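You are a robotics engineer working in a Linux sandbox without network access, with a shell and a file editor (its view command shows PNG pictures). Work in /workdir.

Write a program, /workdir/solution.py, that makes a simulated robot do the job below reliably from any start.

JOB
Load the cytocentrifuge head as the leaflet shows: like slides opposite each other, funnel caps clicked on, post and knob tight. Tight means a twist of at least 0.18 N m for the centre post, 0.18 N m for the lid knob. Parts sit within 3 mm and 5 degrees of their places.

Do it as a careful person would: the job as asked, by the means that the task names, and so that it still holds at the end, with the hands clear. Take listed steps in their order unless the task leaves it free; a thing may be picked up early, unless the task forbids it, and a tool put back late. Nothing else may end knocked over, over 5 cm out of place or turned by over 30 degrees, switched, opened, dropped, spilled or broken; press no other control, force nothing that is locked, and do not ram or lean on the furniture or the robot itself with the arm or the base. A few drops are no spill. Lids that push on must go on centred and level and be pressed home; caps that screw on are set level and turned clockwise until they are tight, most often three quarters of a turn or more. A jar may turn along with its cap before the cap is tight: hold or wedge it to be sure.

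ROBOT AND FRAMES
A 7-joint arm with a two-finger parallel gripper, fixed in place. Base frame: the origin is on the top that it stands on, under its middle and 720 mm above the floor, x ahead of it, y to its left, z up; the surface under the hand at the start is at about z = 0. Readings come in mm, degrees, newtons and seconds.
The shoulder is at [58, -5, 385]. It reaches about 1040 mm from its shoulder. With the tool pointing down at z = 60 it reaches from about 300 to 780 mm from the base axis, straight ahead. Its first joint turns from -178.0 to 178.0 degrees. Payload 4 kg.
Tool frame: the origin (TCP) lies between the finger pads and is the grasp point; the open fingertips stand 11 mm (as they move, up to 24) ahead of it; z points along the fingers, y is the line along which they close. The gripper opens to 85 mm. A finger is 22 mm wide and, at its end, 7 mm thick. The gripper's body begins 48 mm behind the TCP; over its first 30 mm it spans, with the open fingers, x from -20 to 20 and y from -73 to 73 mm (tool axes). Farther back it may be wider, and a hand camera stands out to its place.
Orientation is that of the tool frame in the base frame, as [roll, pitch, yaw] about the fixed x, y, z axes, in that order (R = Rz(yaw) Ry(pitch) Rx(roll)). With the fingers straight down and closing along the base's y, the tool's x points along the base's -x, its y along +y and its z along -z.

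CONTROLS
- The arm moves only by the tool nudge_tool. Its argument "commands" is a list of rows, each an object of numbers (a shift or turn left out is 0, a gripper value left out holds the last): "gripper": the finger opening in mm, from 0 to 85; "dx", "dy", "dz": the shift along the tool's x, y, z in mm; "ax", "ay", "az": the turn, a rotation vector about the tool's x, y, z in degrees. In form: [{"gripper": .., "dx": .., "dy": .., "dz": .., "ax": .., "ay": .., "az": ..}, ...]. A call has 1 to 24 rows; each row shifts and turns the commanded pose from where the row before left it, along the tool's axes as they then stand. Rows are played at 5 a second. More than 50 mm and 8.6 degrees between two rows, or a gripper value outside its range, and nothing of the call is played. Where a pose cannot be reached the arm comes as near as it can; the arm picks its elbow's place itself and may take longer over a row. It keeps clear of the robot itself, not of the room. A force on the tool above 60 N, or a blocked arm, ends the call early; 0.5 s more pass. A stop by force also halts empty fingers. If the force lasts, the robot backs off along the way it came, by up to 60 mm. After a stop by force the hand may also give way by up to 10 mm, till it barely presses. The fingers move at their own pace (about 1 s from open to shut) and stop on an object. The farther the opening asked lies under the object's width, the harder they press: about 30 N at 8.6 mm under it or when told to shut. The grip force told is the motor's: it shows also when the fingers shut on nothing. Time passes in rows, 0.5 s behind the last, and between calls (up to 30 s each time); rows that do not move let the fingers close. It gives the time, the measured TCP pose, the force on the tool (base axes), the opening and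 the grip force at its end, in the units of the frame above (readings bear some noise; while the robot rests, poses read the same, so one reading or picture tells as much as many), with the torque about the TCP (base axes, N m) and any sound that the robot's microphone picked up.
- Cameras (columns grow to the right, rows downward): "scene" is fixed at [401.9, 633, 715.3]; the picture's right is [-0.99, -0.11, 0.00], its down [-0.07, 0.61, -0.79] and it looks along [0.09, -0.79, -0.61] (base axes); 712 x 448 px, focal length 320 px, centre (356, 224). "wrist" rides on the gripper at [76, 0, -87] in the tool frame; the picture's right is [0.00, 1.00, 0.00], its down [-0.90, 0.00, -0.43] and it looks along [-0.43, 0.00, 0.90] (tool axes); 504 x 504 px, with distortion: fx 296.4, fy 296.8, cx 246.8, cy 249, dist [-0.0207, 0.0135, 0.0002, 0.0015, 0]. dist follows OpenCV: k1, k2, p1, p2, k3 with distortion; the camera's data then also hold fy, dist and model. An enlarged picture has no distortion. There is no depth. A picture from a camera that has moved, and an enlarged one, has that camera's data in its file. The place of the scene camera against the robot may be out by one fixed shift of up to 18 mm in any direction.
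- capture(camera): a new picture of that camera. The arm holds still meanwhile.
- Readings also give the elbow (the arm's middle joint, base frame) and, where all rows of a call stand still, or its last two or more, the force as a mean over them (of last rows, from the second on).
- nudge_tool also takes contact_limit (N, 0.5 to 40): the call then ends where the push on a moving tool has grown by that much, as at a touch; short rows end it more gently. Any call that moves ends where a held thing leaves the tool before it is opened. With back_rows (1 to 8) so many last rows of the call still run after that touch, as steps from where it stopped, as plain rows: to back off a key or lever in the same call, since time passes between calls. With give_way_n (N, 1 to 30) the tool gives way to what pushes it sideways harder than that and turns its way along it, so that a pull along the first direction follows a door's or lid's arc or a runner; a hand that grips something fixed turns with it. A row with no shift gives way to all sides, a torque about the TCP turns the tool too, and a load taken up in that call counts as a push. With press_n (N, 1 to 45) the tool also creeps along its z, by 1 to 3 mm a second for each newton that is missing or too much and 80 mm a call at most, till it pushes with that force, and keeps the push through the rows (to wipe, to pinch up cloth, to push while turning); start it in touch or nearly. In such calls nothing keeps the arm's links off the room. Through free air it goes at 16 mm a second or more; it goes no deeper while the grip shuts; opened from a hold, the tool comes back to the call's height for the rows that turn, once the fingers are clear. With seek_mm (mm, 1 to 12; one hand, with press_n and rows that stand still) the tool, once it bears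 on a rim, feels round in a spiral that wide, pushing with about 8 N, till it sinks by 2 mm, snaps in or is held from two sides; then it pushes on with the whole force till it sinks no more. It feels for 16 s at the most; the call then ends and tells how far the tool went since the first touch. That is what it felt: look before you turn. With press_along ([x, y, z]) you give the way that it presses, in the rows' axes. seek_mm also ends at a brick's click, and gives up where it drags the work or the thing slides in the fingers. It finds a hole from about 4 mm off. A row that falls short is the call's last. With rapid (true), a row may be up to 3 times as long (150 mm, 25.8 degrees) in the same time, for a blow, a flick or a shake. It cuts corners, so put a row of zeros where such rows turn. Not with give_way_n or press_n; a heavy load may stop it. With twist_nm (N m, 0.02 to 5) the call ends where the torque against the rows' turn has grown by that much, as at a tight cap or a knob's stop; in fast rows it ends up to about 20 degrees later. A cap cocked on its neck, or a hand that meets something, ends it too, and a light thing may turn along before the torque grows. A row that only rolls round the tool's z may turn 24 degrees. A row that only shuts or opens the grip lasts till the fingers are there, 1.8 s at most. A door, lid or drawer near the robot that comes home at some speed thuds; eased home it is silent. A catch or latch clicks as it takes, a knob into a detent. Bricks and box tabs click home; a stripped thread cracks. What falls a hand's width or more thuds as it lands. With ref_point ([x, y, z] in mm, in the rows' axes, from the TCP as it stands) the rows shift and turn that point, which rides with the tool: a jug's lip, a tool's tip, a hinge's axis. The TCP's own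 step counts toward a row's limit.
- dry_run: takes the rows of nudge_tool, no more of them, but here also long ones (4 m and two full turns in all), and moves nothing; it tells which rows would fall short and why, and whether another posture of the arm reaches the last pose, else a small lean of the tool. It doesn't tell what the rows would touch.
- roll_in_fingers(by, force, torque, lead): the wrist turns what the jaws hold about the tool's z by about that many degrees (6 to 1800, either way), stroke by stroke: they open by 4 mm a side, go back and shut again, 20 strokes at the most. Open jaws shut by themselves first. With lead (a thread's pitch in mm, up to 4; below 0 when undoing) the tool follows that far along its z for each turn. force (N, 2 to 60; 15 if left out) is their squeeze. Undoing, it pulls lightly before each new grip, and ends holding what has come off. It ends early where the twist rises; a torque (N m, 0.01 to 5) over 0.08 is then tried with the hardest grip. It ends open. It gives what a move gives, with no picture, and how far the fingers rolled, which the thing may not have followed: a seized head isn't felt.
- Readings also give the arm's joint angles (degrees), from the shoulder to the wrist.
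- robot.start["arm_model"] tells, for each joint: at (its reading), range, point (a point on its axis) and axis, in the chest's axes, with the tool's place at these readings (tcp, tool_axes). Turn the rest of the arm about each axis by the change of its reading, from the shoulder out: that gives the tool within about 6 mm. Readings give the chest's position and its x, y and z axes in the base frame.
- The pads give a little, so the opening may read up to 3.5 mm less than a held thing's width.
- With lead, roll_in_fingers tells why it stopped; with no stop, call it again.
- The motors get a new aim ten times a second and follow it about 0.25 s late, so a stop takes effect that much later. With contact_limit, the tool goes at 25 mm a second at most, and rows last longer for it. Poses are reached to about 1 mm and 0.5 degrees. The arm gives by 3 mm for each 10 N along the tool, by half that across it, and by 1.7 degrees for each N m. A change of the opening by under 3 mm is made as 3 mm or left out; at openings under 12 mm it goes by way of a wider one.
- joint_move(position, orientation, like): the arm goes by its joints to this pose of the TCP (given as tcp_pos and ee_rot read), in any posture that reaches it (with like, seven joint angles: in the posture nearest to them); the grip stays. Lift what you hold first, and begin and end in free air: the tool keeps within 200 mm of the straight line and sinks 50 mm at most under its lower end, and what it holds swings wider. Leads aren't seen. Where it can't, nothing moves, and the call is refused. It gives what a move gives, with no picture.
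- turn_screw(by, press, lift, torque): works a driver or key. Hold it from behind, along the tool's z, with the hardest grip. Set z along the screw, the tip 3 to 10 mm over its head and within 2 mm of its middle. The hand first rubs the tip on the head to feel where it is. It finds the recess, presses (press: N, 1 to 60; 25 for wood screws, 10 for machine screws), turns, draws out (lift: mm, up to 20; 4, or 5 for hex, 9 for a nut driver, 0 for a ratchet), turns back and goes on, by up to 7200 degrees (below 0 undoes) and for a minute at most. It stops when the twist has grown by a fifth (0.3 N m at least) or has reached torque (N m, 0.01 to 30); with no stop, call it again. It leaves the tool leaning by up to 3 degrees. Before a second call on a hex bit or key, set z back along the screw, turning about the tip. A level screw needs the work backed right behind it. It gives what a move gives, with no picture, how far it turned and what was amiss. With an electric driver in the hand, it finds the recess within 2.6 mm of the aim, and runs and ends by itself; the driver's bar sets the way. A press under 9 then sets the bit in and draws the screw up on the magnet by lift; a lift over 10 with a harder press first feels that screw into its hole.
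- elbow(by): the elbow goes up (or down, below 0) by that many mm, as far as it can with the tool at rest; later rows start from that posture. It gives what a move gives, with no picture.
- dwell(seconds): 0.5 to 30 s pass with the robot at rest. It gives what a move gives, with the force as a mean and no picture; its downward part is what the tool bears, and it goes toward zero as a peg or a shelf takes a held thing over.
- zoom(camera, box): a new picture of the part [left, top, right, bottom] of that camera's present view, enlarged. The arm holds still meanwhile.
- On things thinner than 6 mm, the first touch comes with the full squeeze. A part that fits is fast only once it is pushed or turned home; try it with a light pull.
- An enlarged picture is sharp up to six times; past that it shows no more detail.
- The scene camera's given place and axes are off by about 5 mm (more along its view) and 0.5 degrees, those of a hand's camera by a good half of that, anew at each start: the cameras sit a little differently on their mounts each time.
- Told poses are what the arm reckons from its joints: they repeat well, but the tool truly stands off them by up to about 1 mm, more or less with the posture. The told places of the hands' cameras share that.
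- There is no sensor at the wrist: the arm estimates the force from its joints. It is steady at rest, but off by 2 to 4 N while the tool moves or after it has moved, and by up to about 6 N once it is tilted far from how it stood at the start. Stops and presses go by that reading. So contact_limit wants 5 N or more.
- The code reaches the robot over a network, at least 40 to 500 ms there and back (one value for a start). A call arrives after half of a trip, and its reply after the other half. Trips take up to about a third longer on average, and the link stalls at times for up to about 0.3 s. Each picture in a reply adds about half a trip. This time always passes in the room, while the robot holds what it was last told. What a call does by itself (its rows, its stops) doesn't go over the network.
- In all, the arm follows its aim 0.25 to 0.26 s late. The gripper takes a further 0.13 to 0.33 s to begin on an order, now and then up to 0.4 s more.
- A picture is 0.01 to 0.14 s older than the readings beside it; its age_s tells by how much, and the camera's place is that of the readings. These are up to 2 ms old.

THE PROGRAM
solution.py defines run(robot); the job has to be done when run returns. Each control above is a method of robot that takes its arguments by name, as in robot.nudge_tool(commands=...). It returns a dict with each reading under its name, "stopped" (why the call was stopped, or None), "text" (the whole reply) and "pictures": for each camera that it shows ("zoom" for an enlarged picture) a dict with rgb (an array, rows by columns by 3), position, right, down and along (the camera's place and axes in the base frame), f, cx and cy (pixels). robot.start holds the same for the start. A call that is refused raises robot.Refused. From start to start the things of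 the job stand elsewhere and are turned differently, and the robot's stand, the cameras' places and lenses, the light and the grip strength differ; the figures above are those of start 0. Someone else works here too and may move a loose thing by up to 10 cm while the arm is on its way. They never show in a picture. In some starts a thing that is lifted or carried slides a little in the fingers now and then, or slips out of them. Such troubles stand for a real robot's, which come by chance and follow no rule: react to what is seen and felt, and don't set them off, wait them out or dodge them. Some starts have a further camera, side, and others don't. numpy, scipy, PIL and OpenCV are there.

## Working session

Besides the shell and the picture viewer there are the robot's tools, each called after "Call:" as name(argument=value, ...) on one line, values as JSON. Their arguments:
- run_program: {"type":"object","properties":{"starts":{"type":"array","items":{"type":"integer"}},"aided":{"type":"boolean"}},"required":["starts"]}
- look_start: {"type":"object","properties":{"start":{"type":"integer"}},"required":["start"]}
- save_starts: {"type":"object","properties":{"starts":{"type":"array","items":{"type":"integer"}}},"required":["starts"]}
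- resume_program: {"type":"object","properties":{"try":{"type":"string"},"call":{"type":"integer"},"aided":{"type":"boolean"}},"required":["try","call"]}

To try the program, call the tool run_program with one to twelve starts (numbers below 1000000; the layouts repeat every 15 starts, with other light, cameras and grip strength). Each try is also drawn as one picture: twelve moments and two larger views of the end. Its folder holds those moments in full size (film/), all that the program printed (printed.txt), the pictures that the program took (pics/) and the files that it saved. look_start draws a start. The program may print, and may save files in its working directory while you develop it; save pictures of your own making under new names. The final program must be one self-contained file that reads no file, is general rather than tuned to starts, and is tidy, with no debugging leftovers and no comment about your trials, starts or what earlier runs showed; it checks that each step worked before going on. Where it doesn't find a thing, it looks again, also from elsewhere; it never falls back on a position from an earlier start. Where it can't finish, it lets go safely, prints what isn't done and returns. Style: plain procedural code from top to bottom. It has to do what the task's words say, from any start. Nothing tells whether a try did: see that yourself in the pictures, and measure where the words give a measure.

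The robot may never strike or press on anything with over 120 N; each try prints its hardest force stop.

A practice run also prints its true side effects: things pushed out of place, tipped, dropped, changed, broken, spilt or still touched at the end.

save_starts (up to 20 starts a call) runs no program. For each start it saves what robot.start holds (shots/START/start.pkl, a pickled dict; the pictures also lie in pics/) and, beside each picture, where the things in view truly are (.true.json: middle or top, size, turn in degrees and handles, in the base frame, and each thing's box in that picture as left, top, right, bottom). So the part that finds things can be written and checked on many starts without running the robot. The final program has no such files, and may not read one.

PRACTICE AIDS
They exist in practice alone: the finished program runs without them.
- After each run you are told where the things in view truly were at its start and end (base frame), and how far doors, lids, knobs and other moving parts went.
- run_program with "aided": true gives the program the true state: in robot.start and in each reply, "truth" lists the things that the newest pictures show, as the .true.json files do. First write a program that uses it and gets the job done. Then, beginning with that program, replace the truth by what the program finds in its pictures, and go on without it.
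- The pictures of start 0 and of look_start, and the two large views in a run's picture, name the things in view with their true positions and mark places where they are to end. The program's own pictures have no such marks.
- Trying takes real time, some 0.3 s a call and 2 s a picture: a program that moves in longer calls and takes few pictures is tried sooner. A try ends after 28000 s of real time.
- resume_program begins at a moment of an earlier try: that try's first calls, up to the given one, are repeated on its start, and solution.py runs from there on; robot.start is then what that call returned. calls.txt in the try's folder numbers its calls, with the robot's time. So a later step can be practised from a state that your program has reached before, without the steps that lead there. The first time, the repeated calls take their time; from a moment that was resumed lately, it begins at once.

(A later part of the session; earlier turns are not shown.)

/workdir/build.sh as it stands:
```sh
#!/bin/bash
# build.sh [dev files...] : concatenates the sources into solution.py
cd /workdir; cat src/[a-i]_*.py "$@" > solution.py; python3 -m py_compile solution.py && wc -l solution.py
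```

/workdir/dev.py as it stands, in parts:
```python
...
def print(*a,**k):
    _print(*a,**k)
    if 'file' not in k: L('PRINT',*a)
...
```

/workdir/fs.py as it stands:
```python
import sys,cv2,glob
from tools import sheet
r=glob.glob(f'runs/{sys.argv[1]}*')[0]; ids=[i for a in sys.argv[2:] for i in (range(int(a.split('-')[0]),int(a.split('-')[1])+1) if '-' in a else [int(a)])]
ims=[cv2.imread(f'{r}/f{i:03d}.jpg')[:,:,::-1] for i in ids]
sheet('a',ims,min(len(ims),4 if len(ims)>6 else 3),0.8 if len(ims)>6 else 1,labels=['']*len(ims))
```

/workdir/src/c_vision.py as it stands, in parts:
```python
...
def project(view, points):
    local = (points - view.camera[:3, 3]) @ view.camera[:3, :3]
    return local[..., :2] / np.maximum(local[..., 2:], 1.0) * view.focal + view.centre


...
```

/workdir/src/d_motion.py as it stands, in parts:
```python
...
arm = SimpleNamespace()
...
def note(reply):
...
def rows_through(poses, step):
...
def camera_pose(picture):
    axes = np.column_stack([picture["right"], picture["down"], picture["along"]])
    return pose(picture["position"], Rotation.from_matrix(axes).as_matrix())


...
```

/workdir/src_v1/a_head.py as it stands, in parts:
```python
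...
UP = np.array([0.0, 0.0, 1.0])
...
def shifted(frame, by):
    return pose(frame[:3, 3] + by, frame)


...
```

View /workdir/runs/017_start10/film.png

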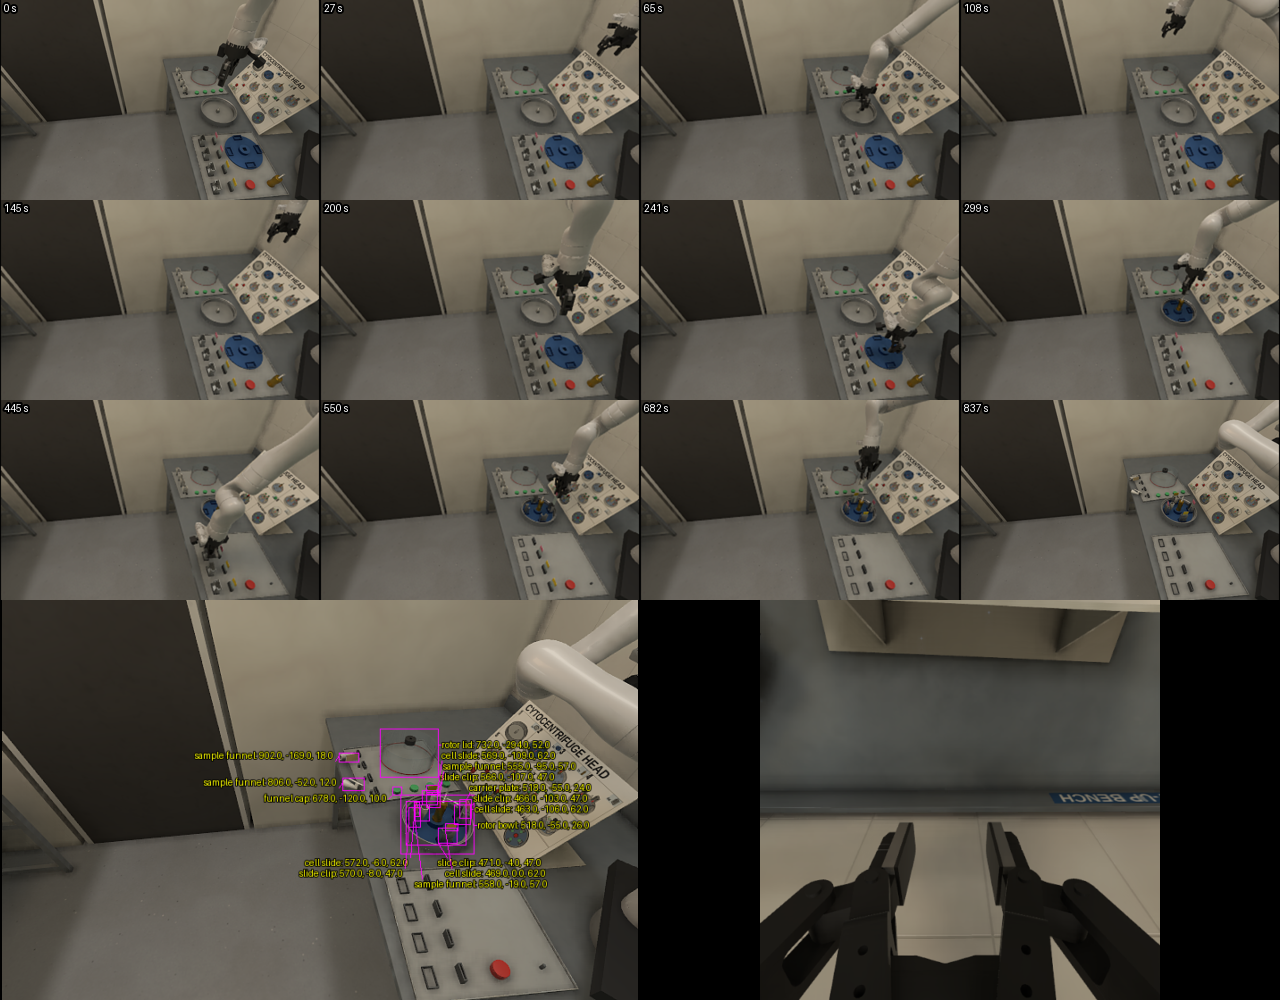

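```bash
cd /workdir && for r in runs/016_* runs/017_*; do echo == $r; grep -A4 "TAKE funnel" $r/log.txt | grep -v "^--" | awk '/TAKE/{printf "%s | ", $0; n=0; next} {n++; if(n==2||n==3) {sub(/nudge_tool [0-9]+ +t[0-9]+\/[0-9]+/,""); printf "%s | ", $0}; if(n==4) {if ($0 ~ /stopped/) printf "NEXT STOPPED"; print ""}}' | cut -c1-250; done
```

```text
== runs/016_start0
198 TAKE funnel (75, -24, 0) | 200   FIT 60 grip funnel 0.94 d [ 0.1 -0.5  0. ] [ 0.   0.  -0.6] at [ 836.7 -170.2    4. ] y138.9 tilt0.0 | 201 nudge_tool 5 {'contact_limit': 12} t541/1101 [ 848.4 -155.6   83.6] F [0.6 0.1 0.6] Tz 0.11 op 40.0 0.0  |
213 TAKE funnel (90, -8, 0) | 215  [ 790. -116.  135.] F [0.5 0.8 0.8] Tz 0.30 op 40.0 0.0  | 216   FIT 65 grip funnel 0.91 d [-0.9 -0.8  0. ] [0.  0.  2.6] at [ 784.2 -124.1    4. ] y138.8 tilt0.0 | 
230 TAKE funnel (90, 0, 0) | 232   FIT 70 grip funnel 0.93 d [-0.7 -0.5  0. ] [0.  0.  1.8] at [731.2 -78.2   4. ] y138.7 tilt0.0 | 233 nudge_tool 5 {'contact_limit': 12} t613/1235 [743.4 -63.4  80.1] F [0.4 1.1 1.5] Tz 0.19 op 40.0 0.0  | 
244 TAKE funnel (60, -36, 0) | 246   FIT 75 grip funnel 0.98 d [ 0.5 -0.5  0. ] [ 0.   0.  -2.2] at [ 889.7 -216.2    4. ] y139.1 tilt0.0 | 247 nudge_tool 5 {'contact_limit': 12} t643/1284 [ 897.  -204.6   81.7] F [-0.2  0.1  1.1] Tz 0.10 op 40.0 0.1
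255 TAKE funnel (90, 0, 0) | 257   FIT 77 grip funnel 0.93 d [0.6 0.  0. ] [ 0.   0.  -1.2] at [730.7 -77.8   4. ] y137.5 tilt0.0 | 258 nudge_tool 5 {'contact_limit': 12} t668/1321 [743.1 -63.8  80.1] F [ 0.5 -0.2  1.2] Tz 0.22 op 40.0 0.0  | 
== runs/016_start1
284 TAKE funnel (90, -20, 0) | 286   FIT 59 grip funnel 0.90 d [-0.4 -0.7  0. ] [0.  0.  0.6] at [ 829.9 -102.5    4. ] y132.0 tilt0.0 | 287 nudge_tool 5 {'contact_limit': 12} t799/1433 [843.6 -90.7  82.4] F [ 0.8 -0.6  3.5] Tz 0.04 op 39.9 0.1  | 
300 TAKE funnel (90, -6, 0) | 302  [793.1 -43.1 135.2] F [ 0.  -1.   1.2] Tz -0.19 op 39.9 0.0  | 303   FIT 65 grip funnel 0.83 d [ 1.7 -0.6  0. ] [ 0.   0.  -6.6] at [782.7 -50.8   4. ] y131.8 tilt0.0 | 
316 TAKE funnel (75, -30, 0) | 318  [ 863.9 -155.6  128.6] F [1.9 0.1 2.8] Tz 0.11 op 39.9 0.1  | 319   FIT 70 grip funnel 1.00 d [-0.4 -0.4  0. ] [0. 0. 1.] at [ 876.8 -154.5    4. ] y132.4 tilt0.0 | 
328 TAKE funnel (90, -4, 0) | 330   FIT 72 grip funnel 0.83 d [-0.8  0.1  0. ] [0.  0.  1.4] at [783.1 -51.5   4. ] y133.1 tilt0.0 | 331 nudge_tool 5 {'contact_limit': 12} t923/1663 [796.7 -38.4  81. ] F [ 0.4 -0.7  1.2] Tz -0.27 op 39.6 0.0  | 
343 TAKE funnel (15, -38, 3) | 345  [ 904.3 -172.7  127.2] F [ 1.6 -1.2  0.5] Tz -0.16 op 39.9 0.1  | 346   FIT 77 grip funnel 0.93 d [-1.4 -0.   0. ] [0.  0.  0.6] at [ 924.3 -207.3    4. ] y132.4 tilt0.0 | 
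357 TAKE funnel (90, -4, 0) | 359  [794.2 -41.2 134.7] F [0.6 0.7 2.2] Tz -0.11 op 40.3 0.1  | 360   FIT 79 grip funnel 0.91 d [-0.1  0.1  0. ] [0.  0.  0.4] at [782.7 -51.    4. ] y132.1 tilt0.0 | 
== runs/016_start2
233 TAKE funnel (75, -24, 0) | 235  [ 836.7 -184.6  131.2] F [-1.2 -1.7  0.2] Tz 0.01 op 39.9 0.1  | 236   FIT 60 grip funnel 0.99 d [-0.3  0.3  0. ] [0. 0. 1.] at [ 843.8 -187.4    4. ] y132.5 tilt0.0 | 
249 TAKE funnel (90, -12, 0) | 251  [ 801.9 -130.6  134.4] F [-0.2 -1.1 -1.2] Tz 0.13 op 39.9 0.1  | 252   FIT 65 grip funnel 0.91 d [-0.5 -0.1  0. ] [0.  0.  2.2] at [ 796.8 -135.3    4. ] y132.2 tilt0.0 | 
265 TAKE funnel (90, 0, 0) | 267   FIT 70 grip funnel 0.82 d [-3.8 -0.3  0. ] [ 0.   0.  13.2] at [749.8 -83.2   4. ] y131.8 tilt0.0 | 268 nudge_tool 6 {'contact_limit': 12} t778/1437 [764.3 -70.2  80.1] F [-0.8 -1.   0.9] Tz 0.00 op 39.9 0.1  | 
280 TAKE funnel (60, -36, 0) | 282   FIT 75 grip funnel 0.94 d [0.3 0.6 0. ] [ 0.   0.  -0.4] at [ 890.5 -239.3    4. ] y132.6 tilt0.0 | 283 nudge_tool 5 {'contact_limit': 12} t815/1512 [ 899.8 -229.2   82.2] F [-1.1 -1.7  0.8] Tz 0.31 op 39.9 0.0  |
317 TAKE funnel (90, 0, 0) | 319  [763.  -69.7 136.1] F [ 0.3 -1.9 -0.6] Tz 0.01 op 39.9 0.1  | 320   FIT 78 grip funnel 0.83 d [-2.8 -0.2  0. ] [ 0.  0. 10.] at [748.3 -81.2   4. ] y132.8 tilt0.0 | 
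== runs/016_start3
226 TAKE funnel (75, -14, 0) | 228   FIT 59 grip funnel 0.89 d [ 0.2 -0.5  0. ] [0.  0.  0.5] at [824.7 -76.1   4. ] y137.5 tilt0.0 | 229 nudge_tool 5 {'contact_limit': 12} t587/1163 [836.8 -62.2  82.1] F [ 0.7  1.1 -0.2] Tz -0.02 op 40.0 0.0  | 
241 TAKE funnel (90, -2, 0) | 243  [784.7 -16.8 135.1] F [ 0.6  0.1 -0.2] Tz 0.04 op 40.5 0.0  | 244   FIT 64 grip funnel 0.78 d [ 0.8 -0.4  0. ] [ 0.  0. -2.] at [773.5 -28.9   4. ] y137.8 tilt0.0 | 
257 TAKE funnel (60, -24, 0) | 259   FIT 69 grip funnel 0.97 d [-0.4 -1.1  0. ] [0.  0.  0.9] at [ 876.7 -123.5    4. ] y137.5 tilt0.0 | 260 nudge_tool 5 {'contact_limit': 12} t666/1306 [ 888.5 -108.2   81.4] F [ 0.3 -0.8 -1.9] Tz 0.06 op 40.0 0.0  |
268 TAKE funnel (90, -2, 0) | 270   FIT 72 grip funnel 0.78 d [0.7 0.2 0. ] [ 0.   0.  -0.1] at [772.9 -28.6   4. ] y137.7 tilt0.0 | 271 nudge_tool 5 {'contact_limit': 12} t692/1344 [785.4 -15.   80.6] F [-0.6  0.   0.1] Tz 0.17 op 40.5 0.1  | 
285 TAKE funnel (15, -36, 3) | 287   FIT 77 grip funnel 0.99 d [-0.1 -0.8  0. ] [0.  0.  0.1] at [ 927.7 -171.1    4. ] y137.2 tilt0.0 | 288 nudge_tool 5 {'contact_limit': 12} t730/1401 [ 936.5 -154.6   85. ] F [ 1.5 -2.2 -1.7] Tz 0.05 op 40.0 0.0  |
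296 TAKE funnel (90, -2, 0) | 298  [784.9 -15.3 135.3] F [-1.1  0.4  0.6] Tz 0.10 op 40.0 0.0  | 299   FIT 79 grip funnel 0.76 d [-0.3 -0.5  0. ] [0.  0.  0.1] at [773.4 -28.5   4. ] y137.8 tilt0.0 | 
== runs/017_start10
269 TAKE funnel (90, -16, 0) | 271  [ 816.7 -131.9   82.7] F [-0.3 -0.7  0.1] Tz 0.16 op 22.0 43.6 J [ -11   82   28   22  -44   73 -109]  | 272  [ 816.1 -131.6  117.4] F [ 0.1 -0.9 -0.6] Tz 0.10 op 22.0 43.8 J [ -11   79   28   22  -44   76 -110]  |
283 TAKE funnel (90, 0, 0) | 285  [766.7 -81.2  80.3] F [-0.5  0.1  2.3] Tz 0.06 op 22.0 44.5 J [   2   78   37   31  -37   76 -116]  | 286  [766.3 -81.4 115.3] F [-1.2 -1.7 -0.5] Tz 0.10 op 22.0 43.9 J [   2   76   39   31  -38   80 -116]  | 
299 TAKE funnel (60, -24, 0) | 301  [ 865.3 -179.2   83.2] F [-2.4 -1.2 -1.1] Tz 0.22 op 20.8 43.9 J [ -11   81   32   27  -50   58 -131]  | 302  [ 859.  -178.7   96.9] F [-1.2 -2.9 -6.5] Tz 0.60 op 20.8 43.6 J [ -12   80   32   27  -50   61 -131]  |
== runs/017_start11
== runs/017_start12
228 TAKE funnel (75, -24, 0) | 230  [ 860.1 -189.6   82.8] F [-1.   0.2  0. ] Tz -0.11 op 20.7 35.9 J [ -14   84   38   19  -58   66 -123]  | 231  [ 859.5 -189.8  117.9] F [-0.6 -0.2  0. ] Tz -0.08 op 20.7 35.9 J [ -14   82   38   20  -58   68 -124] 
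244 TAKE funnel (90, -12, 0) | 246  [ 812.2 -132.8   82.1] F [-0.3  0.2  1. ] Tz 0.01 op 22.0 36.6 J [  -7   83   49   21  -60   78 -115]  | 247  [ 812.5 -132.6  116.5] F [0.5 1.4 1.2] Tz -0.26 op 22.0 35.8 J [  -7   81   49   20  -59   80 -116]  | 
258 TAKE funnel (90, 0, 0) | 260  [768.2 -78.5  80.8] F [-0.3 -0.5  1. ] Tz 0.00 op 22.0 36.2 J [   3   80   46   30  -46   79 -121]  | 261  [768.4 -78.3 115.2] F [-0.8  0.5  0.7] Tz -0.19 op 22.0 36.2 J [   3   77   46   29  -45   82 -122]  | 
272 TAKE funnel (60, -34, 0) | 274  [ 898.8 -241.1   81.8] F [-0.7 -0.5  1.5] Tz -0.02 op 21.3 35.8 J [ -16   86   41   23  -69   53 -127]  | 275  [ 898.5 -241.6  116.6] F [-1.1  0.5 -0.4] Tz -0.23 op 21.3 35.7 J [ -15   82   41   24  -68   55 -128] 
283 TAKE funnel (90, 0, 0) | 285  [768.1 -79.2  80.1] F [-0.3  0.9  0.5] Tz -0.04 op 22.0 35.9 J [   3   80   44   30  -44   79 -123]  | 286  [768.2 -78.7 115.3] F [-0.6  0.7 -0.7] Tz -0.11 op 22.0 35.8 J [   2   77   44   29  -44   82 -123]  | 
== runs/017_start13
221 TAKE funnel (90, -14, 0) | 223  [ 816.7 -136.1   82.4] F [-2.   0.4  2.6] Tz 0.16 op 21.9 28.7 J [ -11   82   26   21  -39   73 -116]  | 224  [ 817.  -136.1  116.9] F [-2.3  1.8  1.3] Tz -0.07 op 21.9 28.9 J [ -11   79   27   20  -39   76 -117]  
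238 TAKE funnel (90, 0, 0) | 240  [771.4 -82.3  80.2] F [-0.4  2.8  5. ] Tz 0.11 op 21.9 28.6 J [   1   80   42   28  -42   79 -123]  | 241  [772.  -82.6 114.5] F [0.1 1.9 1.1] Tz 0.12 op 21.9 28.3 J [   1   78   42   26  -41   82 -123]  | 
254 TAKE funnel (60, -22, 0) | 256  [ 861.9 -188.6   82.5] F [-1.7  2.3  4.1] Tz -0.04 op 21.3 28.3 J [ -10   82   39   26  -55   60 -137]  | 257  [ 862.2 -188.3  117.5] F [-2.7  1.7  1.3] Tz -0.05 op 21.3 28.9 J [ -10   80   40   25  -54   64 -139] 
265 TAKE funnel (90, 0, 0) | 267  [772.6 -82.7  80. ] F [-0.2  2.8  1.4] Tz 0.26 op 21.9 28.8 J [   1   80   39   27  -39   79 -124]  | 268  [772.5 -82.2 114.9] F [-1.8  3.9  1.7] Tz 0.00 op 21.9 28.7 J [   0   77   39   26  -38   82 -125]  | 
282 TAKE funnel (15, -32, 3) | 284  [ 905.8 -239.7   84.8] F [-0.7  1.9  3.5] Tz 0.02 op 21.3 28.4 J [-13  86  -9  18  26  48 148]  | 285  [ 905.7 -239.9  119.2] F [-2.   3.1  1.9] Tz -0.14 op 21.3 28.2 J [-13  82  -9  19  26  51 148]  | 
294 TAKE funnel (90, 0, 0) | 296  [771.7 -82.4  80.1] F [-1.5  1.5  1.9] Tz 0.13 op 21.9 29.0 J [  -2   79   24   27  -24   76 -127]  | 297  [772.1 -82.3 114.7] F [0.1 1.3 3.4] Tz 0.03 op 21.9 28.4 J [  -2   76   24   26  -24   80 -127]  | 
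== runs/017_start4
220 TAKE funnel (90, 0, 0) | 222  [ 291.1 -414.5   80.5] F [1.8 0.  1.3] Tz 0.23 op 22.0 40.7 J [ -25   66   62  102  -68   60 -110]  | 223  [ 290.9 -414.   115.8] F [-0.3 -1.4 -1.9] Tz -0.08 op 22.0 40.7 J [ -24   62   65  102  -64   62 -113]  | 
236 TAKE funnel (75, 0, 0) | 238  [ 440.7 -267.1   79. ] F [ 0.6 -1.  -0.1] Tz 0.18 op 21.3 40.6 J [-42  49 -10 103  16  30 140]  | 239  [ 441.5 -267.5  114.5] F [ 0.   1.2 -1.3] Tz -0.01 op 21.3 40.8 J [-42  45 -11 102  14  34 142]  | 
251 TAKE funnel (105, 0, 0) | 253  [ 339.9 -365.9   81.1] F [ 1.5 -1.4  0.6] Tz 0.22 op 21.3 41.1 J [ -20   59   53  105  -62   50 -106]  | 254  [ 340.3 -366.   116.4] F [ 1.6  0.7 -0.8] Tz -0.11 op 21.3 40.4 J [ -19   56   56  105  -58   54 -109]  |
266 TAKE funnel (75, 0, 0) | 268  [ 392.1 -316.1   80.8] F [ 0.3 -0.4  0.3] Tz 0.14 op 21.3 41.1 J [-55  50 -17 104  27  30 139]  | 269  [ 391.3 -315.8  115.6] F [ 1.  -1.1 -3.9] Tz -0.21 op 21.3 40.0 J [-57  46 -20 104  25  35 140]  | 
== runs/017_start5
209 TAKE funnel (75, -22, 0) | 211  [ 843.1 -149.9   82.5] F [0.2 1.1 1.2] Tz 0.05 op 21.1 43.4 J [ -12   82   31   23  -52   67 -115]  | 212  [ 843.1 -149.   117.2] F [-0.9  0.1 -0.2] Tz -0.11 op 21.1 43.3 J [ -12   79   31   23  -51   70 -116]  | 
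225 TAKE funnel (90, -6, 0) | 227  [ 790.2 -104.5   81.3] F [-0.2  0.5  1.1] Tz -0.04 op 22.1 42.7 J [  -3   81   43   25  -49   78 -109]  | 228  [ 790.4 -104.9  116.3] F [-0.9 -0.5  0.5] Tz -0.07 op 22.1 43.2 J [  -3   79   43   23  -48   82 -110]  
247 TAKE funnel (90, 0, 0) | 249  [738.1 -58.4  80.7] F [-0.4 -0.1 -0.6] Tz 0.05 op 22.1 42.9 J [   9   74   44   46  -45   72 -107]  | 250  [737.6 -58.7 115.2] F [-2.4  1.9 -0.1] Tz -0.03 op 22.1 42.6 J [   9   72   46   46  -45   75 -107]  | 
263 TAKE funnel (45, -28, 0) | 265  [ 895.1 -195.8   83.1] F [-0.3  0.4  1.4] Tz -0.14 op 22.1 42.9 J [  -9   84   46   25  -64   55 -141]  | 266  [ 895.1 -196.2  117.6] F [0.  0.7 0. ] Tz -0.07 op 22.1 42.4 J [  -9   81   46   25  -63   57 -142]  | 
275 TAKE funnel (90, 0, 0) | 277  [737.4 -58.9  79.5] F [-1.3 -0.9 -0.4] Tz 0.07 op 22.1 42.9 J [   9   74   44   46  -45   71 -108]  | 278  [737.4 -58.6 114.5] F [-2.2 -0.5 -0.5] Tz 0.05 op 22.1 43.0 J [   9   72   44   46  -43   74 -108]  | 
== runs/017_start6
209 TAKE funnel (75, -26, 0) | 211  [ 836.9 -244.5   82.9] F [-1.1  0.6  0.5] Tz 0.01 op 21.2 32.5 J [ -20   81   23   26  -48   61 -117]  | 212  [ 837.  -244.9  118. ] F [-0.2  1.4 -1.7] Tz -0.10 op 21.2 33.2 J [ -20   78   24   26  -47   63 -118]  
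225 TAKE funnel (90, -12, 0) | 227  [ 795.4 -187.9   82.3] F [ 1.3  0.5 -0.6] Tz 0.03 op 22.0 32.7 J [ -13   81   31   23  -43   74 -114]  | 228  [ 795.6 -188.2  117.1] F [-0.1  0.2 -2.3] Tz -0.14 op 22.0 33.0 J [ -14   79   31   22  -42   77 -114]  
239 TAKE funnel (90, 0, 0) | 241  [ 752.9 -133.    80.2] F [1.5 0.2 0.7] Tz 0.13 op 22.0 32.7 J [  -1   78   40   34  -40   76 -118]  | 242  [ 752.9 -133.   114.8] F [ 0.5 -0.4  0.7] Tz -0.17 op 22.0 32.7 J [  -2   75   40   33  -40   79 -119]  | 
253 TAKE funnel (60, -36, 0) | 255  [ 878.8 -298.    81.5] F [ 1.2 -0.3 -0.5] Tz -0.10 op 21.2 33.2 J [ -21   85   33   25  -65   51 -122]  | 256  [ 878.2 -298.1  116.3] F [ 0.6  2.1 -2.4] Tz -0.25 op 21.2 32.7 J [ -21   81   33   26  -64   53 -123] 
265 TAKE funnel (90, 0, 0) | 267  [ 752.3 -134.2   80.2] F [1.2 0.6 1.6] Tz -0.02 op 22.0 32.9 J [  -2   77   38   35  -38   75 -119]  | 268  [ 752.3 -133.7  115.8] F [ 1.3 -0.3  0. ] Tz 0.00 op 22.0 33.3 J [  -2   74   38   34  -38   78 -120]  | 
== runs/017_start7
209 TAKE funnel (75, -18, 0) | 211  [ 828.7 -154.    83.1] F [-0.4 -0.9  0.9] Tz 0.11 op 21.2 29.3 J [ -11   80   27   27  -44   66 -118]  | 212  [ 829.2 -154.   118. ] F [-0.8 -0.6  0.3] Tz -0.04 op 21.2 28.4 J [ -11   77   27   26  -43   69 -119]  
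226 TAKE funnel (90, -2, 0) | 228  [ 777.  -106.6   80.2] F [1.  0.1 0.5] Tz 0.07 op 21.9 28.9 J [  -2   81   42   26  -44   79 -113]  | 229  [ 776.9 -106.6  116. ] F [0.6 1.6 1.2] Tz 0.06 op 21.9 29.0 J [  -2   78   42   25  -43   82 -114]  | 
240 TAKE funnel (60, -30, 0) | 242  [ 878.9 -201.2   82.4] F [-1.2  0.3  0.8] Tz -0.11 op 21.2 29.0 J [ -15   82   30   26  -56   56 -124]  | 243  [ 879.  -201.6  117.3] F [-0.8 -0.4  1.1] Tz -0.01 op 21.2 28.8 J [ -15   80   30   27  -55   58 -125] 
251 TAKE funnel (90, -2, 0) | 253  [ 777.8 -107.8   80.5] F [-0.1  0.6  0.8] Tz 0.07 op 21.9 29.1 J [  -3   80   34   24  -36   78 -116]  | 254  [ 778.2 -107.7  115.4] F [0.4 0.4 0.1] Tz -0.09 op 21.9 29.4 J [  -4   78   34   23  -35   82 -117]  | 
267 TAKE funnel (-150, 38, 3) | 269  [ 927.5 -247.    84. ] F [-0.2  1.   1.4] Tz -0.13 op 21.2 28.6 J [-17  83  -1  28  -4  32   8]  | 270  [ 927.7 -246.7  119.8] F [-0.3  0.4  0.5] Tz -0.10 op 21.2 29.0 J [-17  80  -1  29  -4  34   8]  | 
279 TAKE funnel (90, -2, 0) | 281  [ 777.4 -106.2   80.7] F [0.7 1.1 0.7] Tz 0.05 op 21.9 29.0 J [  -3   80   35   25  -37   78 -114]  | 282  [ 778.  -106.6  115.4] F [ 0.4 -2.1  1. ] Tz 0.02 op 21.9 29.3 J [  -3   78   35   24  -36   82 -115]  | 
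== runs/017_start8
213 TAKE funnel (75, -26, 0) | 215  [ 856.8 -164.6   82.6] F [0.4 0.  0. ] Tz 0.01 op 21.1 32.7 J [ -14   83   32   24  -57   64 -114]  | 216  [ 856.9 -165.2  117.7] F [ 0.3  0.3 -0.7] Tz 0.05 op 21.1 32.4 J [ -14   80   32   24  -56   67 -115]  | 
229 TAKE funnel (90, -12, 0) | 231  [ 807.3 -116.4   80.9] F [-1.3  0.  -0.2] Tz 0.01 op 22.1 33.6 J [  -7   82   37   23  -49   76 -111]  | 232  [ 807.6 -116.8  115.9] F [-0.3 -0.2 -0.9] Tz -0.17 op 22.1 32.6 J [  -7   79   37   22  -48   79 -112]  
243 TAKE funnel (90, 0, 0) | 245  [759.  -67.5  80. ] F [-1.1 -0.7  1.3] Tz 0.03 op 22.1 33.2 J [   5   78   45   36  -45   76 -114]  | 246  [758.7 -67.3 115.1] F [-1.1 -0.4  0.4] Tz -0.14 op 22.1 33.0 J [   6   76   48   35  -46   80 -114]  | 
259 TAKE funnel (45, -32, 0) | 261  [ 905.9 -213.    81.5] F [-0.3  0.5  1. ] Tz -0.05 op 22.1 32.8 J [  -9   85   47   27  -68   51 -141]  | 262  [ 905.3 -213.6  116.6] F [0.4 1.1 0.5] Tz -0.13 op 22.1 32.6 J [  -9   82   47   28  -67   53 -142]  | 
270 TAKE funnel (90, 0, 0) | 272  [759.6 -67.   80.4] F [-1.5  0.6  1.9] Tz 0.07 op 22.1 32.8 J [   5   78   44   35  -44   77 -115]  | 273  [759.2 -67.1 115.3] F [-0.9  0.3  0. ] Tz 0.14 op 22.1 32.5 J [   5   76   46   35  -45   80 -115]  | 
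== runs/017_start9
216 TAKE funnel (75, -18, 0) | 218  [ 815.8 -205.5   82. ] F [-2.4  1.   1.8] Tz -0.23 op 21.1 39.3 J [ -15   82   33   23  -50   70 -115]  | 219  [ 816.2 -205.8  116.4] F [-1.3  1.6  1.5] Tz -0.17 op 21.1 38.9 J [ -16   79   33   23  -49   73 -116] 
232 TAKE funnel (90, 0, 0) | 234  [ 766.1 -156.5   79.7] F [-1.2 -0.8  1.4] Tz 0.04 op 22.0 39.0 J [  -6   83   46   20  -45   83 -112]  | 235  [ 766.3 -156.2  114.9] F [-0.5 -0.3  0.4] Tz -0.01 op 22.0 38.6 J [  -6   80   45   20  -45   86 -112]  | 
246 TAKE funnel (90, 0, 0) | 248  [ 714.2 -109.2   79.9] F [-2.3 -0.7  1.4] Tz 0.12 op 22.0 38.5 J [   6   73   45   52  -46   70 -102]  | 249  [ 714.2 -108.9  115.1] F [-1.5  0.8 -1.7] Tz -0.03 op 22.0 38.9 J [   6   70   46   52  -45   72 -103]  | 
262 TAKE funnel (45, -26, 3) | 264  [ 867.6 -250.9   85.5] F [-1.1  2.7  0.3] Tz -0.29 op 22.0 38.9 J [ -13   84   47   24  -65   59 -140]  | 265  [ 867.7 -251.1  120. ] F [-1.5  1.  -1.1] Tz -0.11 op 22.0 39.4 J [ -13   81   48   24  -64   62 -141] 
273 TAKE funnel (90, 0, 0) | 275  [ 713.9 -109.4   80.2] F [-0.9  0.7  0.7] Tz 0.01 op 22.0 39.0 J [   6   72   43   53  -44   68 -103]  | 276  [ 714.4 -108.9  115.1] F [-1.6 -0.5 -0.9] Tz 0.06 op 22.0 39.2 J [   6   69   43   52  -43   71 -104]  | 
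```

```bash
cd /workdir && grep -h "stopped in\|blocked" runs/017_*/log.txt | grep -v "changed by as much" | cut -c1-260; grep -c . runs/017_*/log.txt; grep -H "roll_in" runs/017_*/log.txt | cut -c1-330
```

```text
303 nudge_tool 17  t759/1586 [ 840.8 -172.8  162.3] F [ 0.  -0.9  3.2] Tz 0.28 op 21.1 43.9 J [ -12   76   33   21  -47   73 -136] stopped in row 7: the arm was blocked; the commanded pose is now the measured one
327 nudge_tool 12  t822/1707 [ 291.5 -285.4  336.4] F [-1.5  0.3  0.5] Tz 0.06 op 40.3 0.0 J [-96  52 -92  96  45  94 -50] stopped in row 8: the arm was blocked (upper arm on something outside); the commanded pose is now the measured
328 nudge_tool 7  t824/1710 [ 273.7 -304.3  336.8] F [-1.5 -1.  -0.8] Tz 0.07 op 40.3 0.0 J [-100   50  -88   95   43   93  -47] stopped in row 4: the arm was blocked (upper arm on something outside); the commanded pose is now the measured
runs/017_start10/log.txt:375
runs/017_start11/log.txt:34
runs/017_start12/log.txt:497
runs/017_start13/log.txt:522
runs/017_start4/log.txt:496
runs/017_start5/log.txt:522
runs/017_start6/log.txt:508
runs/017_start7/log.txt:503
runs/017_start8/log.txt:515
runs/017_start9/log.txt:530
runs/017_start10/log.txt:144 roll_in_fingers 0 {'by': 1800, 'force': 30, 'torque': 0.33, 'lead': 1.25} t371/745 [517.  -55.8 103.7] F [-0.1 -1.   0.3] Tz 0.00 op 35.6 0.0 J [  24   54   49  106  -56   47 -158]  fingers rolled: 930.0
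runs/017_start10/log.txt:145 roll_in_fingers 0 {'by': 1800, 'force': 30, 'torque': 0.33, 'lead': 1.25} t398/805 [517.5 -56.1 103.5] F [-1.3 -0.3 -2.4] Tz 0.13 op 35.3 0.1 J [  16   49   35  105  -44   39 -106] the twist at the wrist rose to the torque asked for fingers rolled: 143.0
runs/017_start12/log.txt:101 roll_in_fingers 0 {'by': 1800, 'force': 30, 'torque': 0.33, 'lead': 1.25} t312/619 [457.6 -75.4 102.9] F [0.  1.3 0. ] Tz -0.07 op 35.5 0.0 J [  23   52   52  116  -62   46 -159]  fingers rolled: 930.0
runs/017_start12/log.txt:102 roll_in_fingers 0 {'by': 1800, 'force': 30, 'torque': 0.33, 'lead': 1.25} t340/684 [457.9 -75.1 102. ] F [1.  0.1 0.2] Tz 0.08 op 36.5 0.1 J [  16   47   39  116  -52   36 -108] the twist at the wrist rose to the torque asked for fingers rolled: 144.0
runs/017_start12/log.txt:414 roll_in_fingers 0 {'by': 1800, 'force': 30, 'torque': 0.33, 'lead': 1.25} t1088/2525 [457.8 -75.2 158. ] F [ 0.1  1.1 -0.1] Tz -0.06 op 50.0 0.1 J [  29   48   62  115  -55   52 -164]  fingers rolled: 930.0
runs/017_start12/log.txt:415 roll_in_fingers 0 {'by': 1800, 'force': 30, 'torque': 0.33, 'lead': 1.25} t1117/2634 [457.7 -75.4 158.3] F [0.1 0.5 0.4] Tz -0.09 op 48.8 0.2 J [ 16  39  40 114 -37  40 -91] the twist at the wrist rose to the torque asked for fingers rolled: 143.0
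runs/017_start13/log.txt:94 roll_in_fingers 0 {'by': 1800, 'force': 30, 'torque': 0.33, 'lead': 1.25} t305/620 [576.   33.4 103.9] F [-0.9  0.   2.7] Tz -0.02 op 35.6 0.1 J [  31   58   47   93  -51   53 -163]  fingers rolled: 920.0
runs/017_start13/log.txt:95 roll_in_fingers 0 {'by': 1800, 'force': 30, 'torque': 0.33, 'lead': 1.25} t334/687 [575.5  33.2 103.4] F [0.7 1.6 3.3] Tz 0.13 op 35.6 0.0 J [  27   55   40   93  -44   50 -135] the twist at the wrist rose to the torque asked for fingers rolled: 171.0
runs/017_start13/log.txt:436 roll_in_fingers 0 {'by': 1800, 'force': 30, 'torque': 0.33, 'lead': 1.25} t1197/2734 [576.4  33.2 159.6] F [-0.4  1.3  2.3] Tz 0.07 op 51.3 0.2 J [  30   52   48   91  -45   58 -166]  fingers rolled: 920.0
runs/017_start13/log.txt:437 roll_in_fingers 0 {'by': 1800, 'force': 30, 'torque': 0.33, 'lead': 1.25} t1225/2836 [576.1  33.1 159.6] F [0.  2.1 2.7] Tz 0.00 op 51.3 0.0 J [  22   47   32   91  -30   51 -107] the twist at the wrist rose to the torque asked for fingers rolled: 144.0
runs/017_start4/log.txt:91 roll_in_fingers 0 {'by': 1800, 'force': 30, 'torque': 0.33, 'lead': 1.25} t268/572 [450.3 -26.7 103.8] F [ 0.3 -0.9  1.5] Tz 0.08 op 35.5 0.1 J [  30   51   51  119  -63   43 -162]  fingers rolled: 940.0
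runs/017_start4/log.txt:92 roll_in_fingers 0 {'by': 1800, 'force': 30, 'torque': 0.33, 'lead': 1.25} t295/637 [450.5 -26.4 103.6] F [ 0.  -0.6  1. ] Tz -0.01 op 35.5 0.1 J [ 20  44  34 119 -49  32 -96] the twist at the wrist rose to the torque asked for fingers rolled: 143.0
runs/017_start4/log.txt:427 roll_in_fingers 0 {'by': 1800, 'force': 30, 'torque': 0.33, 'lead': 1.25} t1006/2400 [450.  -27.1 157.5] F [ 1.9 -1.   0.9] Tz 0.29 op 50.7 0.1 J [  36   46   61  118  -56   50 -166]  fingers rolled: 940.0
runs/017_start4/log.txt:428 roll_in_fingers 0 {'by': 1800, 'force': 30, 'torque': 0.33, 'lead': 1.25} t1034/2505 [450.2 -26.6 157.4] F [ 1.1 -0.6  1. ] Tz 0.02 op 50.7 0.1 J [ 22  37  38 118 -39  37 -90] the twist at the wrist rose to the torque asked for fingers rolled: 119.0
runs/017_start5/log.txt:85 roll_in_fingers 0 {'by': 1800, 'force': 30, 'torque': 0.33, 'lead': 1.25} t256/544 [523.3 -43.2 102.9] F [-0.9 -0.1  0.6] Tz 0.05 op 35.5 0.0 J [  26   55   50  104  -56   49 -158]  fingers rolled: 930.0
runs/017_start5/log.txt:86 roll_in_fingers 0 {'by': 1800, 'force': 30, 'torque': 0.33, 'lead': 1.25} t283/610 [522.4 -43.7 102.4] F [-2.   0.2 -1.1] Tz 0.04 op 35.2 0.0 J [ 16  49  34 104 -42  40 -98] the twist at the wrist rose to the torque asked for fingers rolled: 143.0
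runs/017_start5/log.txt:429 roll_in_fingers 0 {'by': 1800, 'force': 30, 'torque': 0.33, 'lead': 1.25} t1011/2446 [523.6 -43.8 158.7] F [-0.3 -0.2 -0.1] Tz -0.05 op 50.4 0.1 J [  28   51   57  103  -52   57 -169]  fingers rolled: 940.0
runs/017_start5/log.txt:430 roll_in_fingers 0 {'by': 1800, 'force': 30, 'torque': 0.33, 'lead': 1.25} t1038/2544 [523.  -43.4 158.4] F [-2.   0.6 -0.1] Tz 0.01 op 49.6 0.2 J [ 16  42  33 103 -32  44 -86] the twist at the wrist rose to the torque asked for fingers rolled: 135.0
runs/017_start6/log.txt:81 roll_in_fingers 0 {'by': 1800, 'force': 30, 'torque': 0.33, 'lead': 1.25} t265/572 [500.6 -56.7 102.5] F [ 1.1  0.1 -0.5] Tz 0.01 op 35.6 0.1 J [  26   55   52  109  -59   48 -167]  fingers rolled: 930.0
runs/017_start6/log.txt:82 roll_in_fingers 0 {'by': 1800, 'force': 30, 'torque': 0.33, 'lead': 1.25} t302/660 [500.9 -57.1 102.2] F [ 0.6 -0.1  0.1] Tz -0.08 op 35.3 0.1 J [ -1  44  10 108 -14  29 -28] the twist at the wrist rose to the torque asked for fingers rolled: 177.0
runs/017_start6/log.txt:441 roll_in_fingers 0 {'by': 1800, 'force': 30, 'torque': 0.33, 'lead': 1.25} t1110/2629 [500.2 -56.3 159.7] F [ 1.4 -0.7  0.4] Tz -0.12 op 50.8 0.1 J [  29   50   60  107  -53   56 -170]  fingers rolled: 930.0
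runs/017_start6/log.txt:442 roll_in_fingers 0 {'by': 1800, 'force': 30, 'torque': 0.33, 'lead': 1.25} t1138/2736 [501.1 -56.7 160. ] F [ 0.9 -0.2 -0.3] Tz -0.16 op 51.1 0.0 J [  18   42   39  106  -37   45 -100] the twist at the wrist rose to the torque asked for fingers rolled: 135.0
runs/017_start7/log.txt:85 roll_in_fingers 0 {'by': 1800, 'force': 30, 'torque': 0.33, 'lead': 1.25} t268/568 [559.1 -77.8 102.5] F [-0.9  0.9  1.1] Tz 0.13 op 35.5 0.1 J [  19   58   49   96  -54   53 -164]  fingers rolled: 920.0
runs/017_start7/log.txt:86 roll_in_fingers 0 {'by': 1800, 'force': 30, 'torque': 0.33, 'lead': 1.25} t305/653 [559.5 -77.9 101.9] F [-0.1  0.4  0.4] Tz -0.11 op 36.4 0.0 J [ -4  49   9  94 -11  38 -27] the twist at the wrist rose to the torque asked for fingers rolled: 181.0
runs/017_start7/log.txt:419 roll_in_fingers 0 {'by': 1800, 'force': 30, 'torque': 0.33, 'lead': 1.25} t1077/2554 [559.1 -78.3 158.1] F [-0.9 -0.2  1. ] Tz 0.10 op 50.8 0.0 J [  21   53   54   95  -50   59 -166]  fingers rolled: 920.0
runs/017_start7/log.txt:420 roll_in_fingers 0 {'by': 1800, 'force': 30, 'torque': 0.33, 'lead': 1.25} t1107/2660 [558.9 -77.8 158.1] F [0.2 1.3 1.6] Tz -0.01 op 50.3 0.0 J [  13   47   38   95  -37   51 -110] the twist at the wrist rose to the torque asked for fingers rolled: 143.0
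runs/017_start8/log.txt:85 roll_in_fingers 0 {'by': 1800, 'force': 30, 'torque': 0.33, 'lead': 1.25} t285/595 [548.  -16.8 104.7] F [-0.8 -1.6  1.5] Tz -0.06 op 35.6 0.0 J [  27   56   49   99  -54   51 -161]  fingers rolled: 930.0
runs/017_start8/log.txt:86 roll_in_fingers 0 {'by': 1800, 'force': 30, 'torque': 0.33, 'lead': 1.25} t312/658 [547.3 -16.4 105. ] F [-1.5 -0.1  0.9] Tz 0.06 op 36.3 0.0 J [  20   51   36   99  -42   44 -110] the twist at the wrist rose to the torque asked for fingers rolled: 143.0
runs/017_start8/log.txt:428 roll_in_fingers 0 {'by': 1800, 'force': 30, 'torque': 0.33, 'lead': 1.25} t1126/2660 [546.9 -16.4 160.1] F [-0.6 -0.4  1.1] Tz 0.02 op 50.5 0.2 J [  30   51   54   99  -49   57 -164]  fingers rolled: 930.0
runs/017_start8/log.txt:429 roll_in_fingers 0 {'by': 1800, 'force': 30, 'torque': 0.33, 'lead': 1.25} t1154/2760 [546.9 -16.9 159.8] F [-0.9  0.3  2.7] Tz -0.05 op 50.2 0.1 J [ 18  44  32  98 -31  47 -90] the twist at the wrist rose to the torque asked for fingers rolled: 143.0
runs/017_start9/log.txt:85 roll_in_fingers 0 {'by': 1800, 'force': 30, 'torque': 0.33, 'lead': 1.25} t256/563 [500.5 -72.3 103.9] F [-1.3 -0.4  0.6] Tz -0.11 op 35.6 0.0 J [  22   54   50  108  -57   47 -163]  fingers rolled: 930.0
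runs/017_start9/log.txt:86 roll_in_fingers 0 {'by': 1800, 'force': 30, 'torque': 0.33, 'lead': 1.25} t285/632 [501.9 -72.3 104.1] F [-1.2 -0.2 -0.6] Tz -0.07 op 35.6 0.2 J [  17   50   41  108  -50   42 -125] the twist at the wrist rose to the torque asked for fingers rolled: 164.0
runs/017_start9/log.txt:455 roll_in_fingers 0 {'by': 1800, 'force': 30, 'torque': 0.33, 'lead': 1.25} t1051/2529 [500.4 -72.3 158.8] F [-4.6 -0.1  0.5] Tz 0.15 op 50.4 0.1 J [  27   50   60  107  -54   56 -164]  fingers rolled: 930.0
runs/017_start9/log.txt:456 roll_in_fingers 0 {'by': 1800, 'force': 30, 'torque': 0.33, 'lead': 1.25} t1079/2635 [500.5 -72.7 158.9] F [-3.5  1.1 -0.7] Tz -0.06 op 50.4 0.0 J [ 17  43  41 106 -39  46 -99] the twist at the wrist rose to the torque asked for fingers rolled: 143.0
```

```bash
cd /workdir && grep -A22 "280 TAKE funnel" runs/016_start2/log.txt | cut -c1-250; python3 fs.py 017_start10 120 123-125
```

```text
280 TAKE funnel (60, -36, 0)
281 nudge_tool 15  t810/1505 [ 868.4 -236.   126.7] F [-1.2 -0.6 -0.9] Tz 0.08 op 39.9 0.0 
282   FIT 75 grip funnel 0.94 d [0.3 0.6 0. ] [ 0.   0.  -0.4] at [ 890.5 -239.3    4. ] y132.6 tilt0.0
283 nudge_tool 5 {'contact_limit': 12} t815/1512 [ 899.8 -229.2   82.2] F [-1.1 -1.7  0.8] Tz 0.31 op 39.9 0.0 
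284 nudge_tool 3  t817/1516 [ 899.7 -229.4   82.4] F [-1.2 -2.   0.9] Tz 0.34 op 21.2 33.1 
285 nudge_tool 5  t819/1522 [ 895.2 -227.6   96. ] F [-0.8 -0.2  4.4] Tz 0.17 op 20.4 32.4 stopped in row 5: the arm was blocked; the commanded pose is now the measured one
286 nudge_tool 19  t824/1531 [755.5 -72.6 130. ] F [-1.8 -1.2  0. ] Tz 0.08 op 20.4 32.9 
287 nudge_tool 11  t827/1538 [759.  -73.7 137. ] F [-1.5 -0.4  0.8] Tz 0.01 op 20.4 32.5 
288   FIT 76 measure_hold funnel 0.74 d [-2.8 -4.6 -0.6] [-0.  -0.  -4.9] at [755.1 -82.5  58. ] y127.0 tilt0.1
288   FIT 77 measure_hold funnel 0.95 d [-4.1 -6.9 -1.1] [-5.1  2.4 -5. ] at [757.7 -81.9  57.5] y126.8 tilt5.7
289 nudge_tool 3  t830/1545 [757.7 -72.2 100.4] F [-0.9 -0.9 -0.3] Tz -0.06 op 0.0 21.7 stopped in row 3: the held thing left the tool; the commanded pose is now the measured one
289 PRINT the funnel has slipped out of the fingers
290 nudge_tool 24  t836/1554 [ 650.2 -290.1  334.5] F [-0.5 -0.9 -0.3] Tz -0.01 op 0.0 26.7 
291 nudge_tool 8  t839/1558 [ 620.  -350.3  334.8] F [-1.3 -1.  -0.8] Tz 0.20 op 0.0 26.3 
294 nudge_tool 13  t844/1564 [719.1   0.4 336.8] F [-0.7 -0.8  0.3] Tz -0.14 op 0.0 26.3 
297 nudge_tool 13  t848/1573 [618.7 349.8 337.4] F [-0.9 -0.9 -0.2] Tz 0.09 op 0.0 26.7 
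300 nudge_tool 11  t853/1581 [347.3 318.8 336.4] F [-0.8 -1.  -0.9] Tz 0.12 op 0.0 26.3 
303 nudge_tool 12  t857/1589 [489.9  -0.6 334.9] F [-1.2 -0.6 -1. ] Tz 0.07 op 0.0 26.7 
306 nudge_tool 12  t862/1598 [ 348.2 -319.8  335.1] F [-1.1 -1.7 -0.3] Tz 0.10 op 0.0 25.9 
309 nudge_tool 8  t866/1605 [ 294.4 -233.8  335.5] F [ 0.6 -1.3  0.5] Tz -0.22 op 0.0 26.9 
312 nudge_tool 11  t870/1613 [389.2  28.5 335.3] F [ 0.6 -1.7 -0.9] Tz -0.20 op 0.0 26.7 
315 nudge_tool 11  t875/1621 [249.4 270.4 335.9] F [ 0.7 -1.7  0. ] Tz -0.21 op 0.0 26.0 
317 SURVEY 0
```

View /workdir/v/a.png

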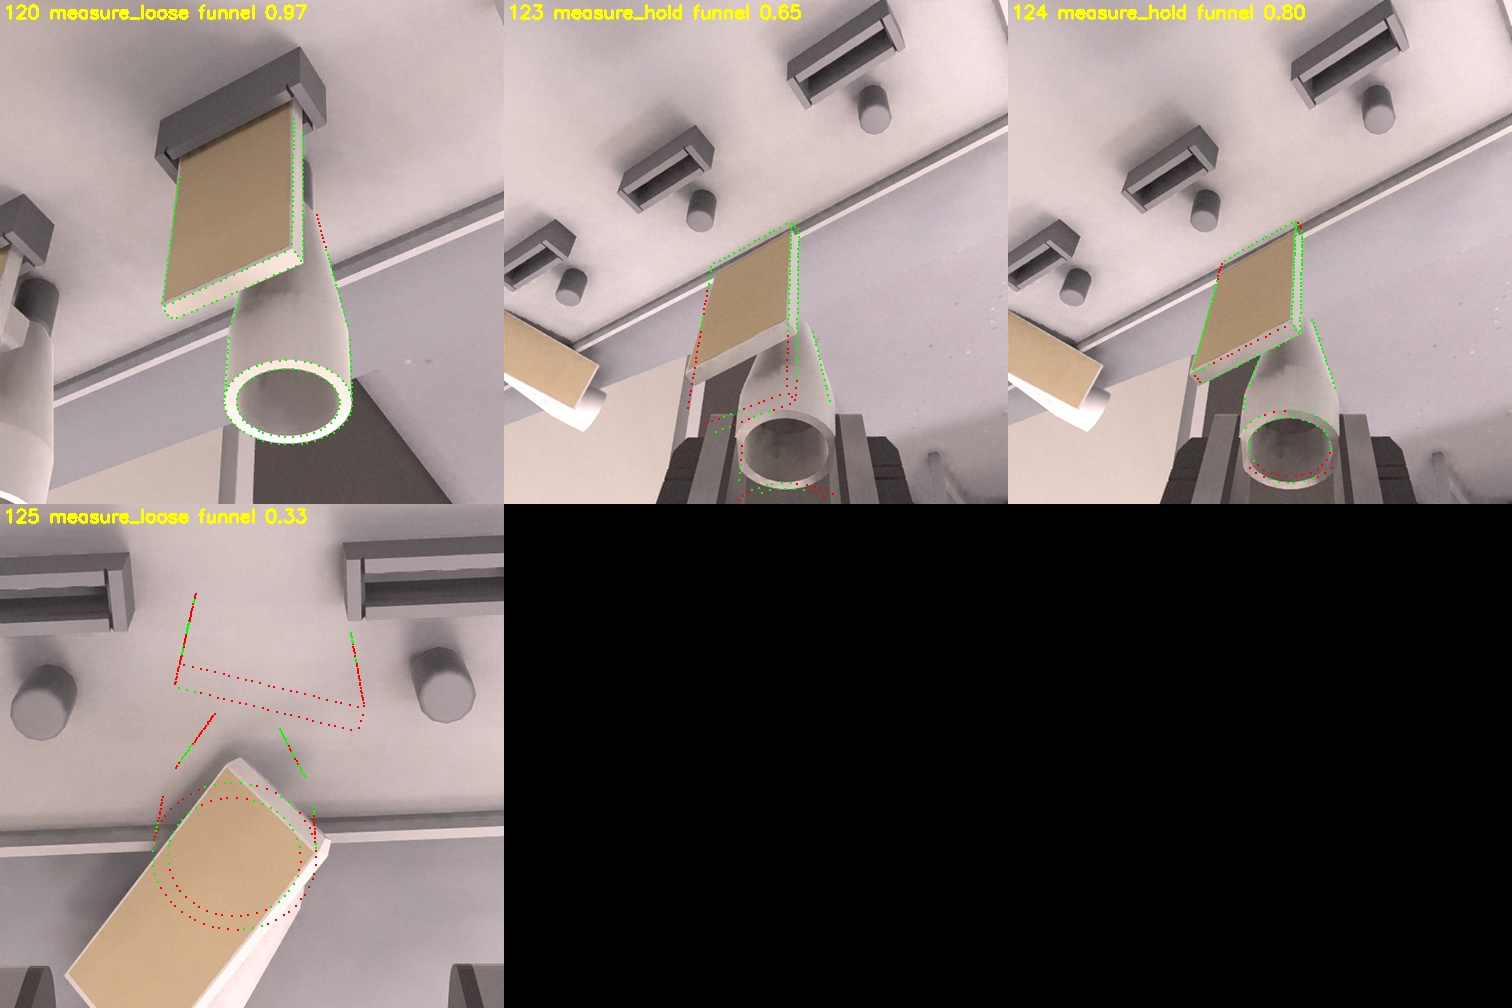

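```bash
cd /workdir && sed -n 296,306p runs/017_start10/calls.txt | cut -c1-400; cat > exp1.py <<'EOF'

# ======== experiment
import pickle
np.set_printoptions(precision=1,suppress=True,linewidth=200)
def show(tag,rep):
    print(tag,rep['clock'],np.array(rep['tcp_pos']),np.array(rep['ee_rot']),'F',np.array(rep['ft_force']),'T',np.array(rep['ft_torque']).round(2).tolist(),rep['opening'],rep['grasp_force'],np.array(rep['joint angles']),rep['stopped'])
def pics(robot,tag):
    p=robot.zoom(camera='wrist',box=[100,60,400,360])['pictures']['zoom']; cv2.imwrite(f'x_{tag}_w.png',np.array(p['rgb'],np.uint8)[:,:,::-1])
    p=robot.capture(camera='scene')['pictures']['scene']
    v=SimpleNamespace(camera=camera_pose(p),focal=p['f'],centre=np.array([p['cx'],p['cy']]))
    c=project(v,np.array([850,-190,40.]))
    p=robot.zoom(camera='scene',box=[int(c[0]-45),int(c[1]-35),int(c[0]+45),int(c[1]+25)])['pictures']['zoom']; cv2.imwrite(f'x_{tag}_s.png',np.array(p['rgb'],np.uint8)[:,:,::-1])
def run(robot):
    arm.robot, arm.part, arm.hold, arm.heard = robot, None, None, ""
    note(robot.start); show('start',robot.start); print(robot.start['text'])
    arm.aim=arm.tool
    pics(robot,'0')
    rows=rows_through([shifted(arm.aim,35*UP)],12)+[{'dz':0.}]*2
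    rep=robot.nudge_tool(commands=rows); show('lift',rep); print(rep['text'])
    pics(robot,'1')
    for i in range(3):
        rep=robot.dwell(seconds=1); show('dwell',rep)
    pics(robot,'2')
EOF
./build.sh exp1.py
```

```text
296 734.6 s zoom
297 746.2 s nudge_tool
298 748.9 s nudge_tool
299 749.1 s zoom
300 753.1 s nudge_tool
301 755.2 s nudge_tool
302 757.1 s nudge_tool
303 759.2 s nudge_tool
304 762.5 s nudge_tool
305 768.2 s nudge_tool
306 773.7 s nudge_tool
1361 solution.py
```

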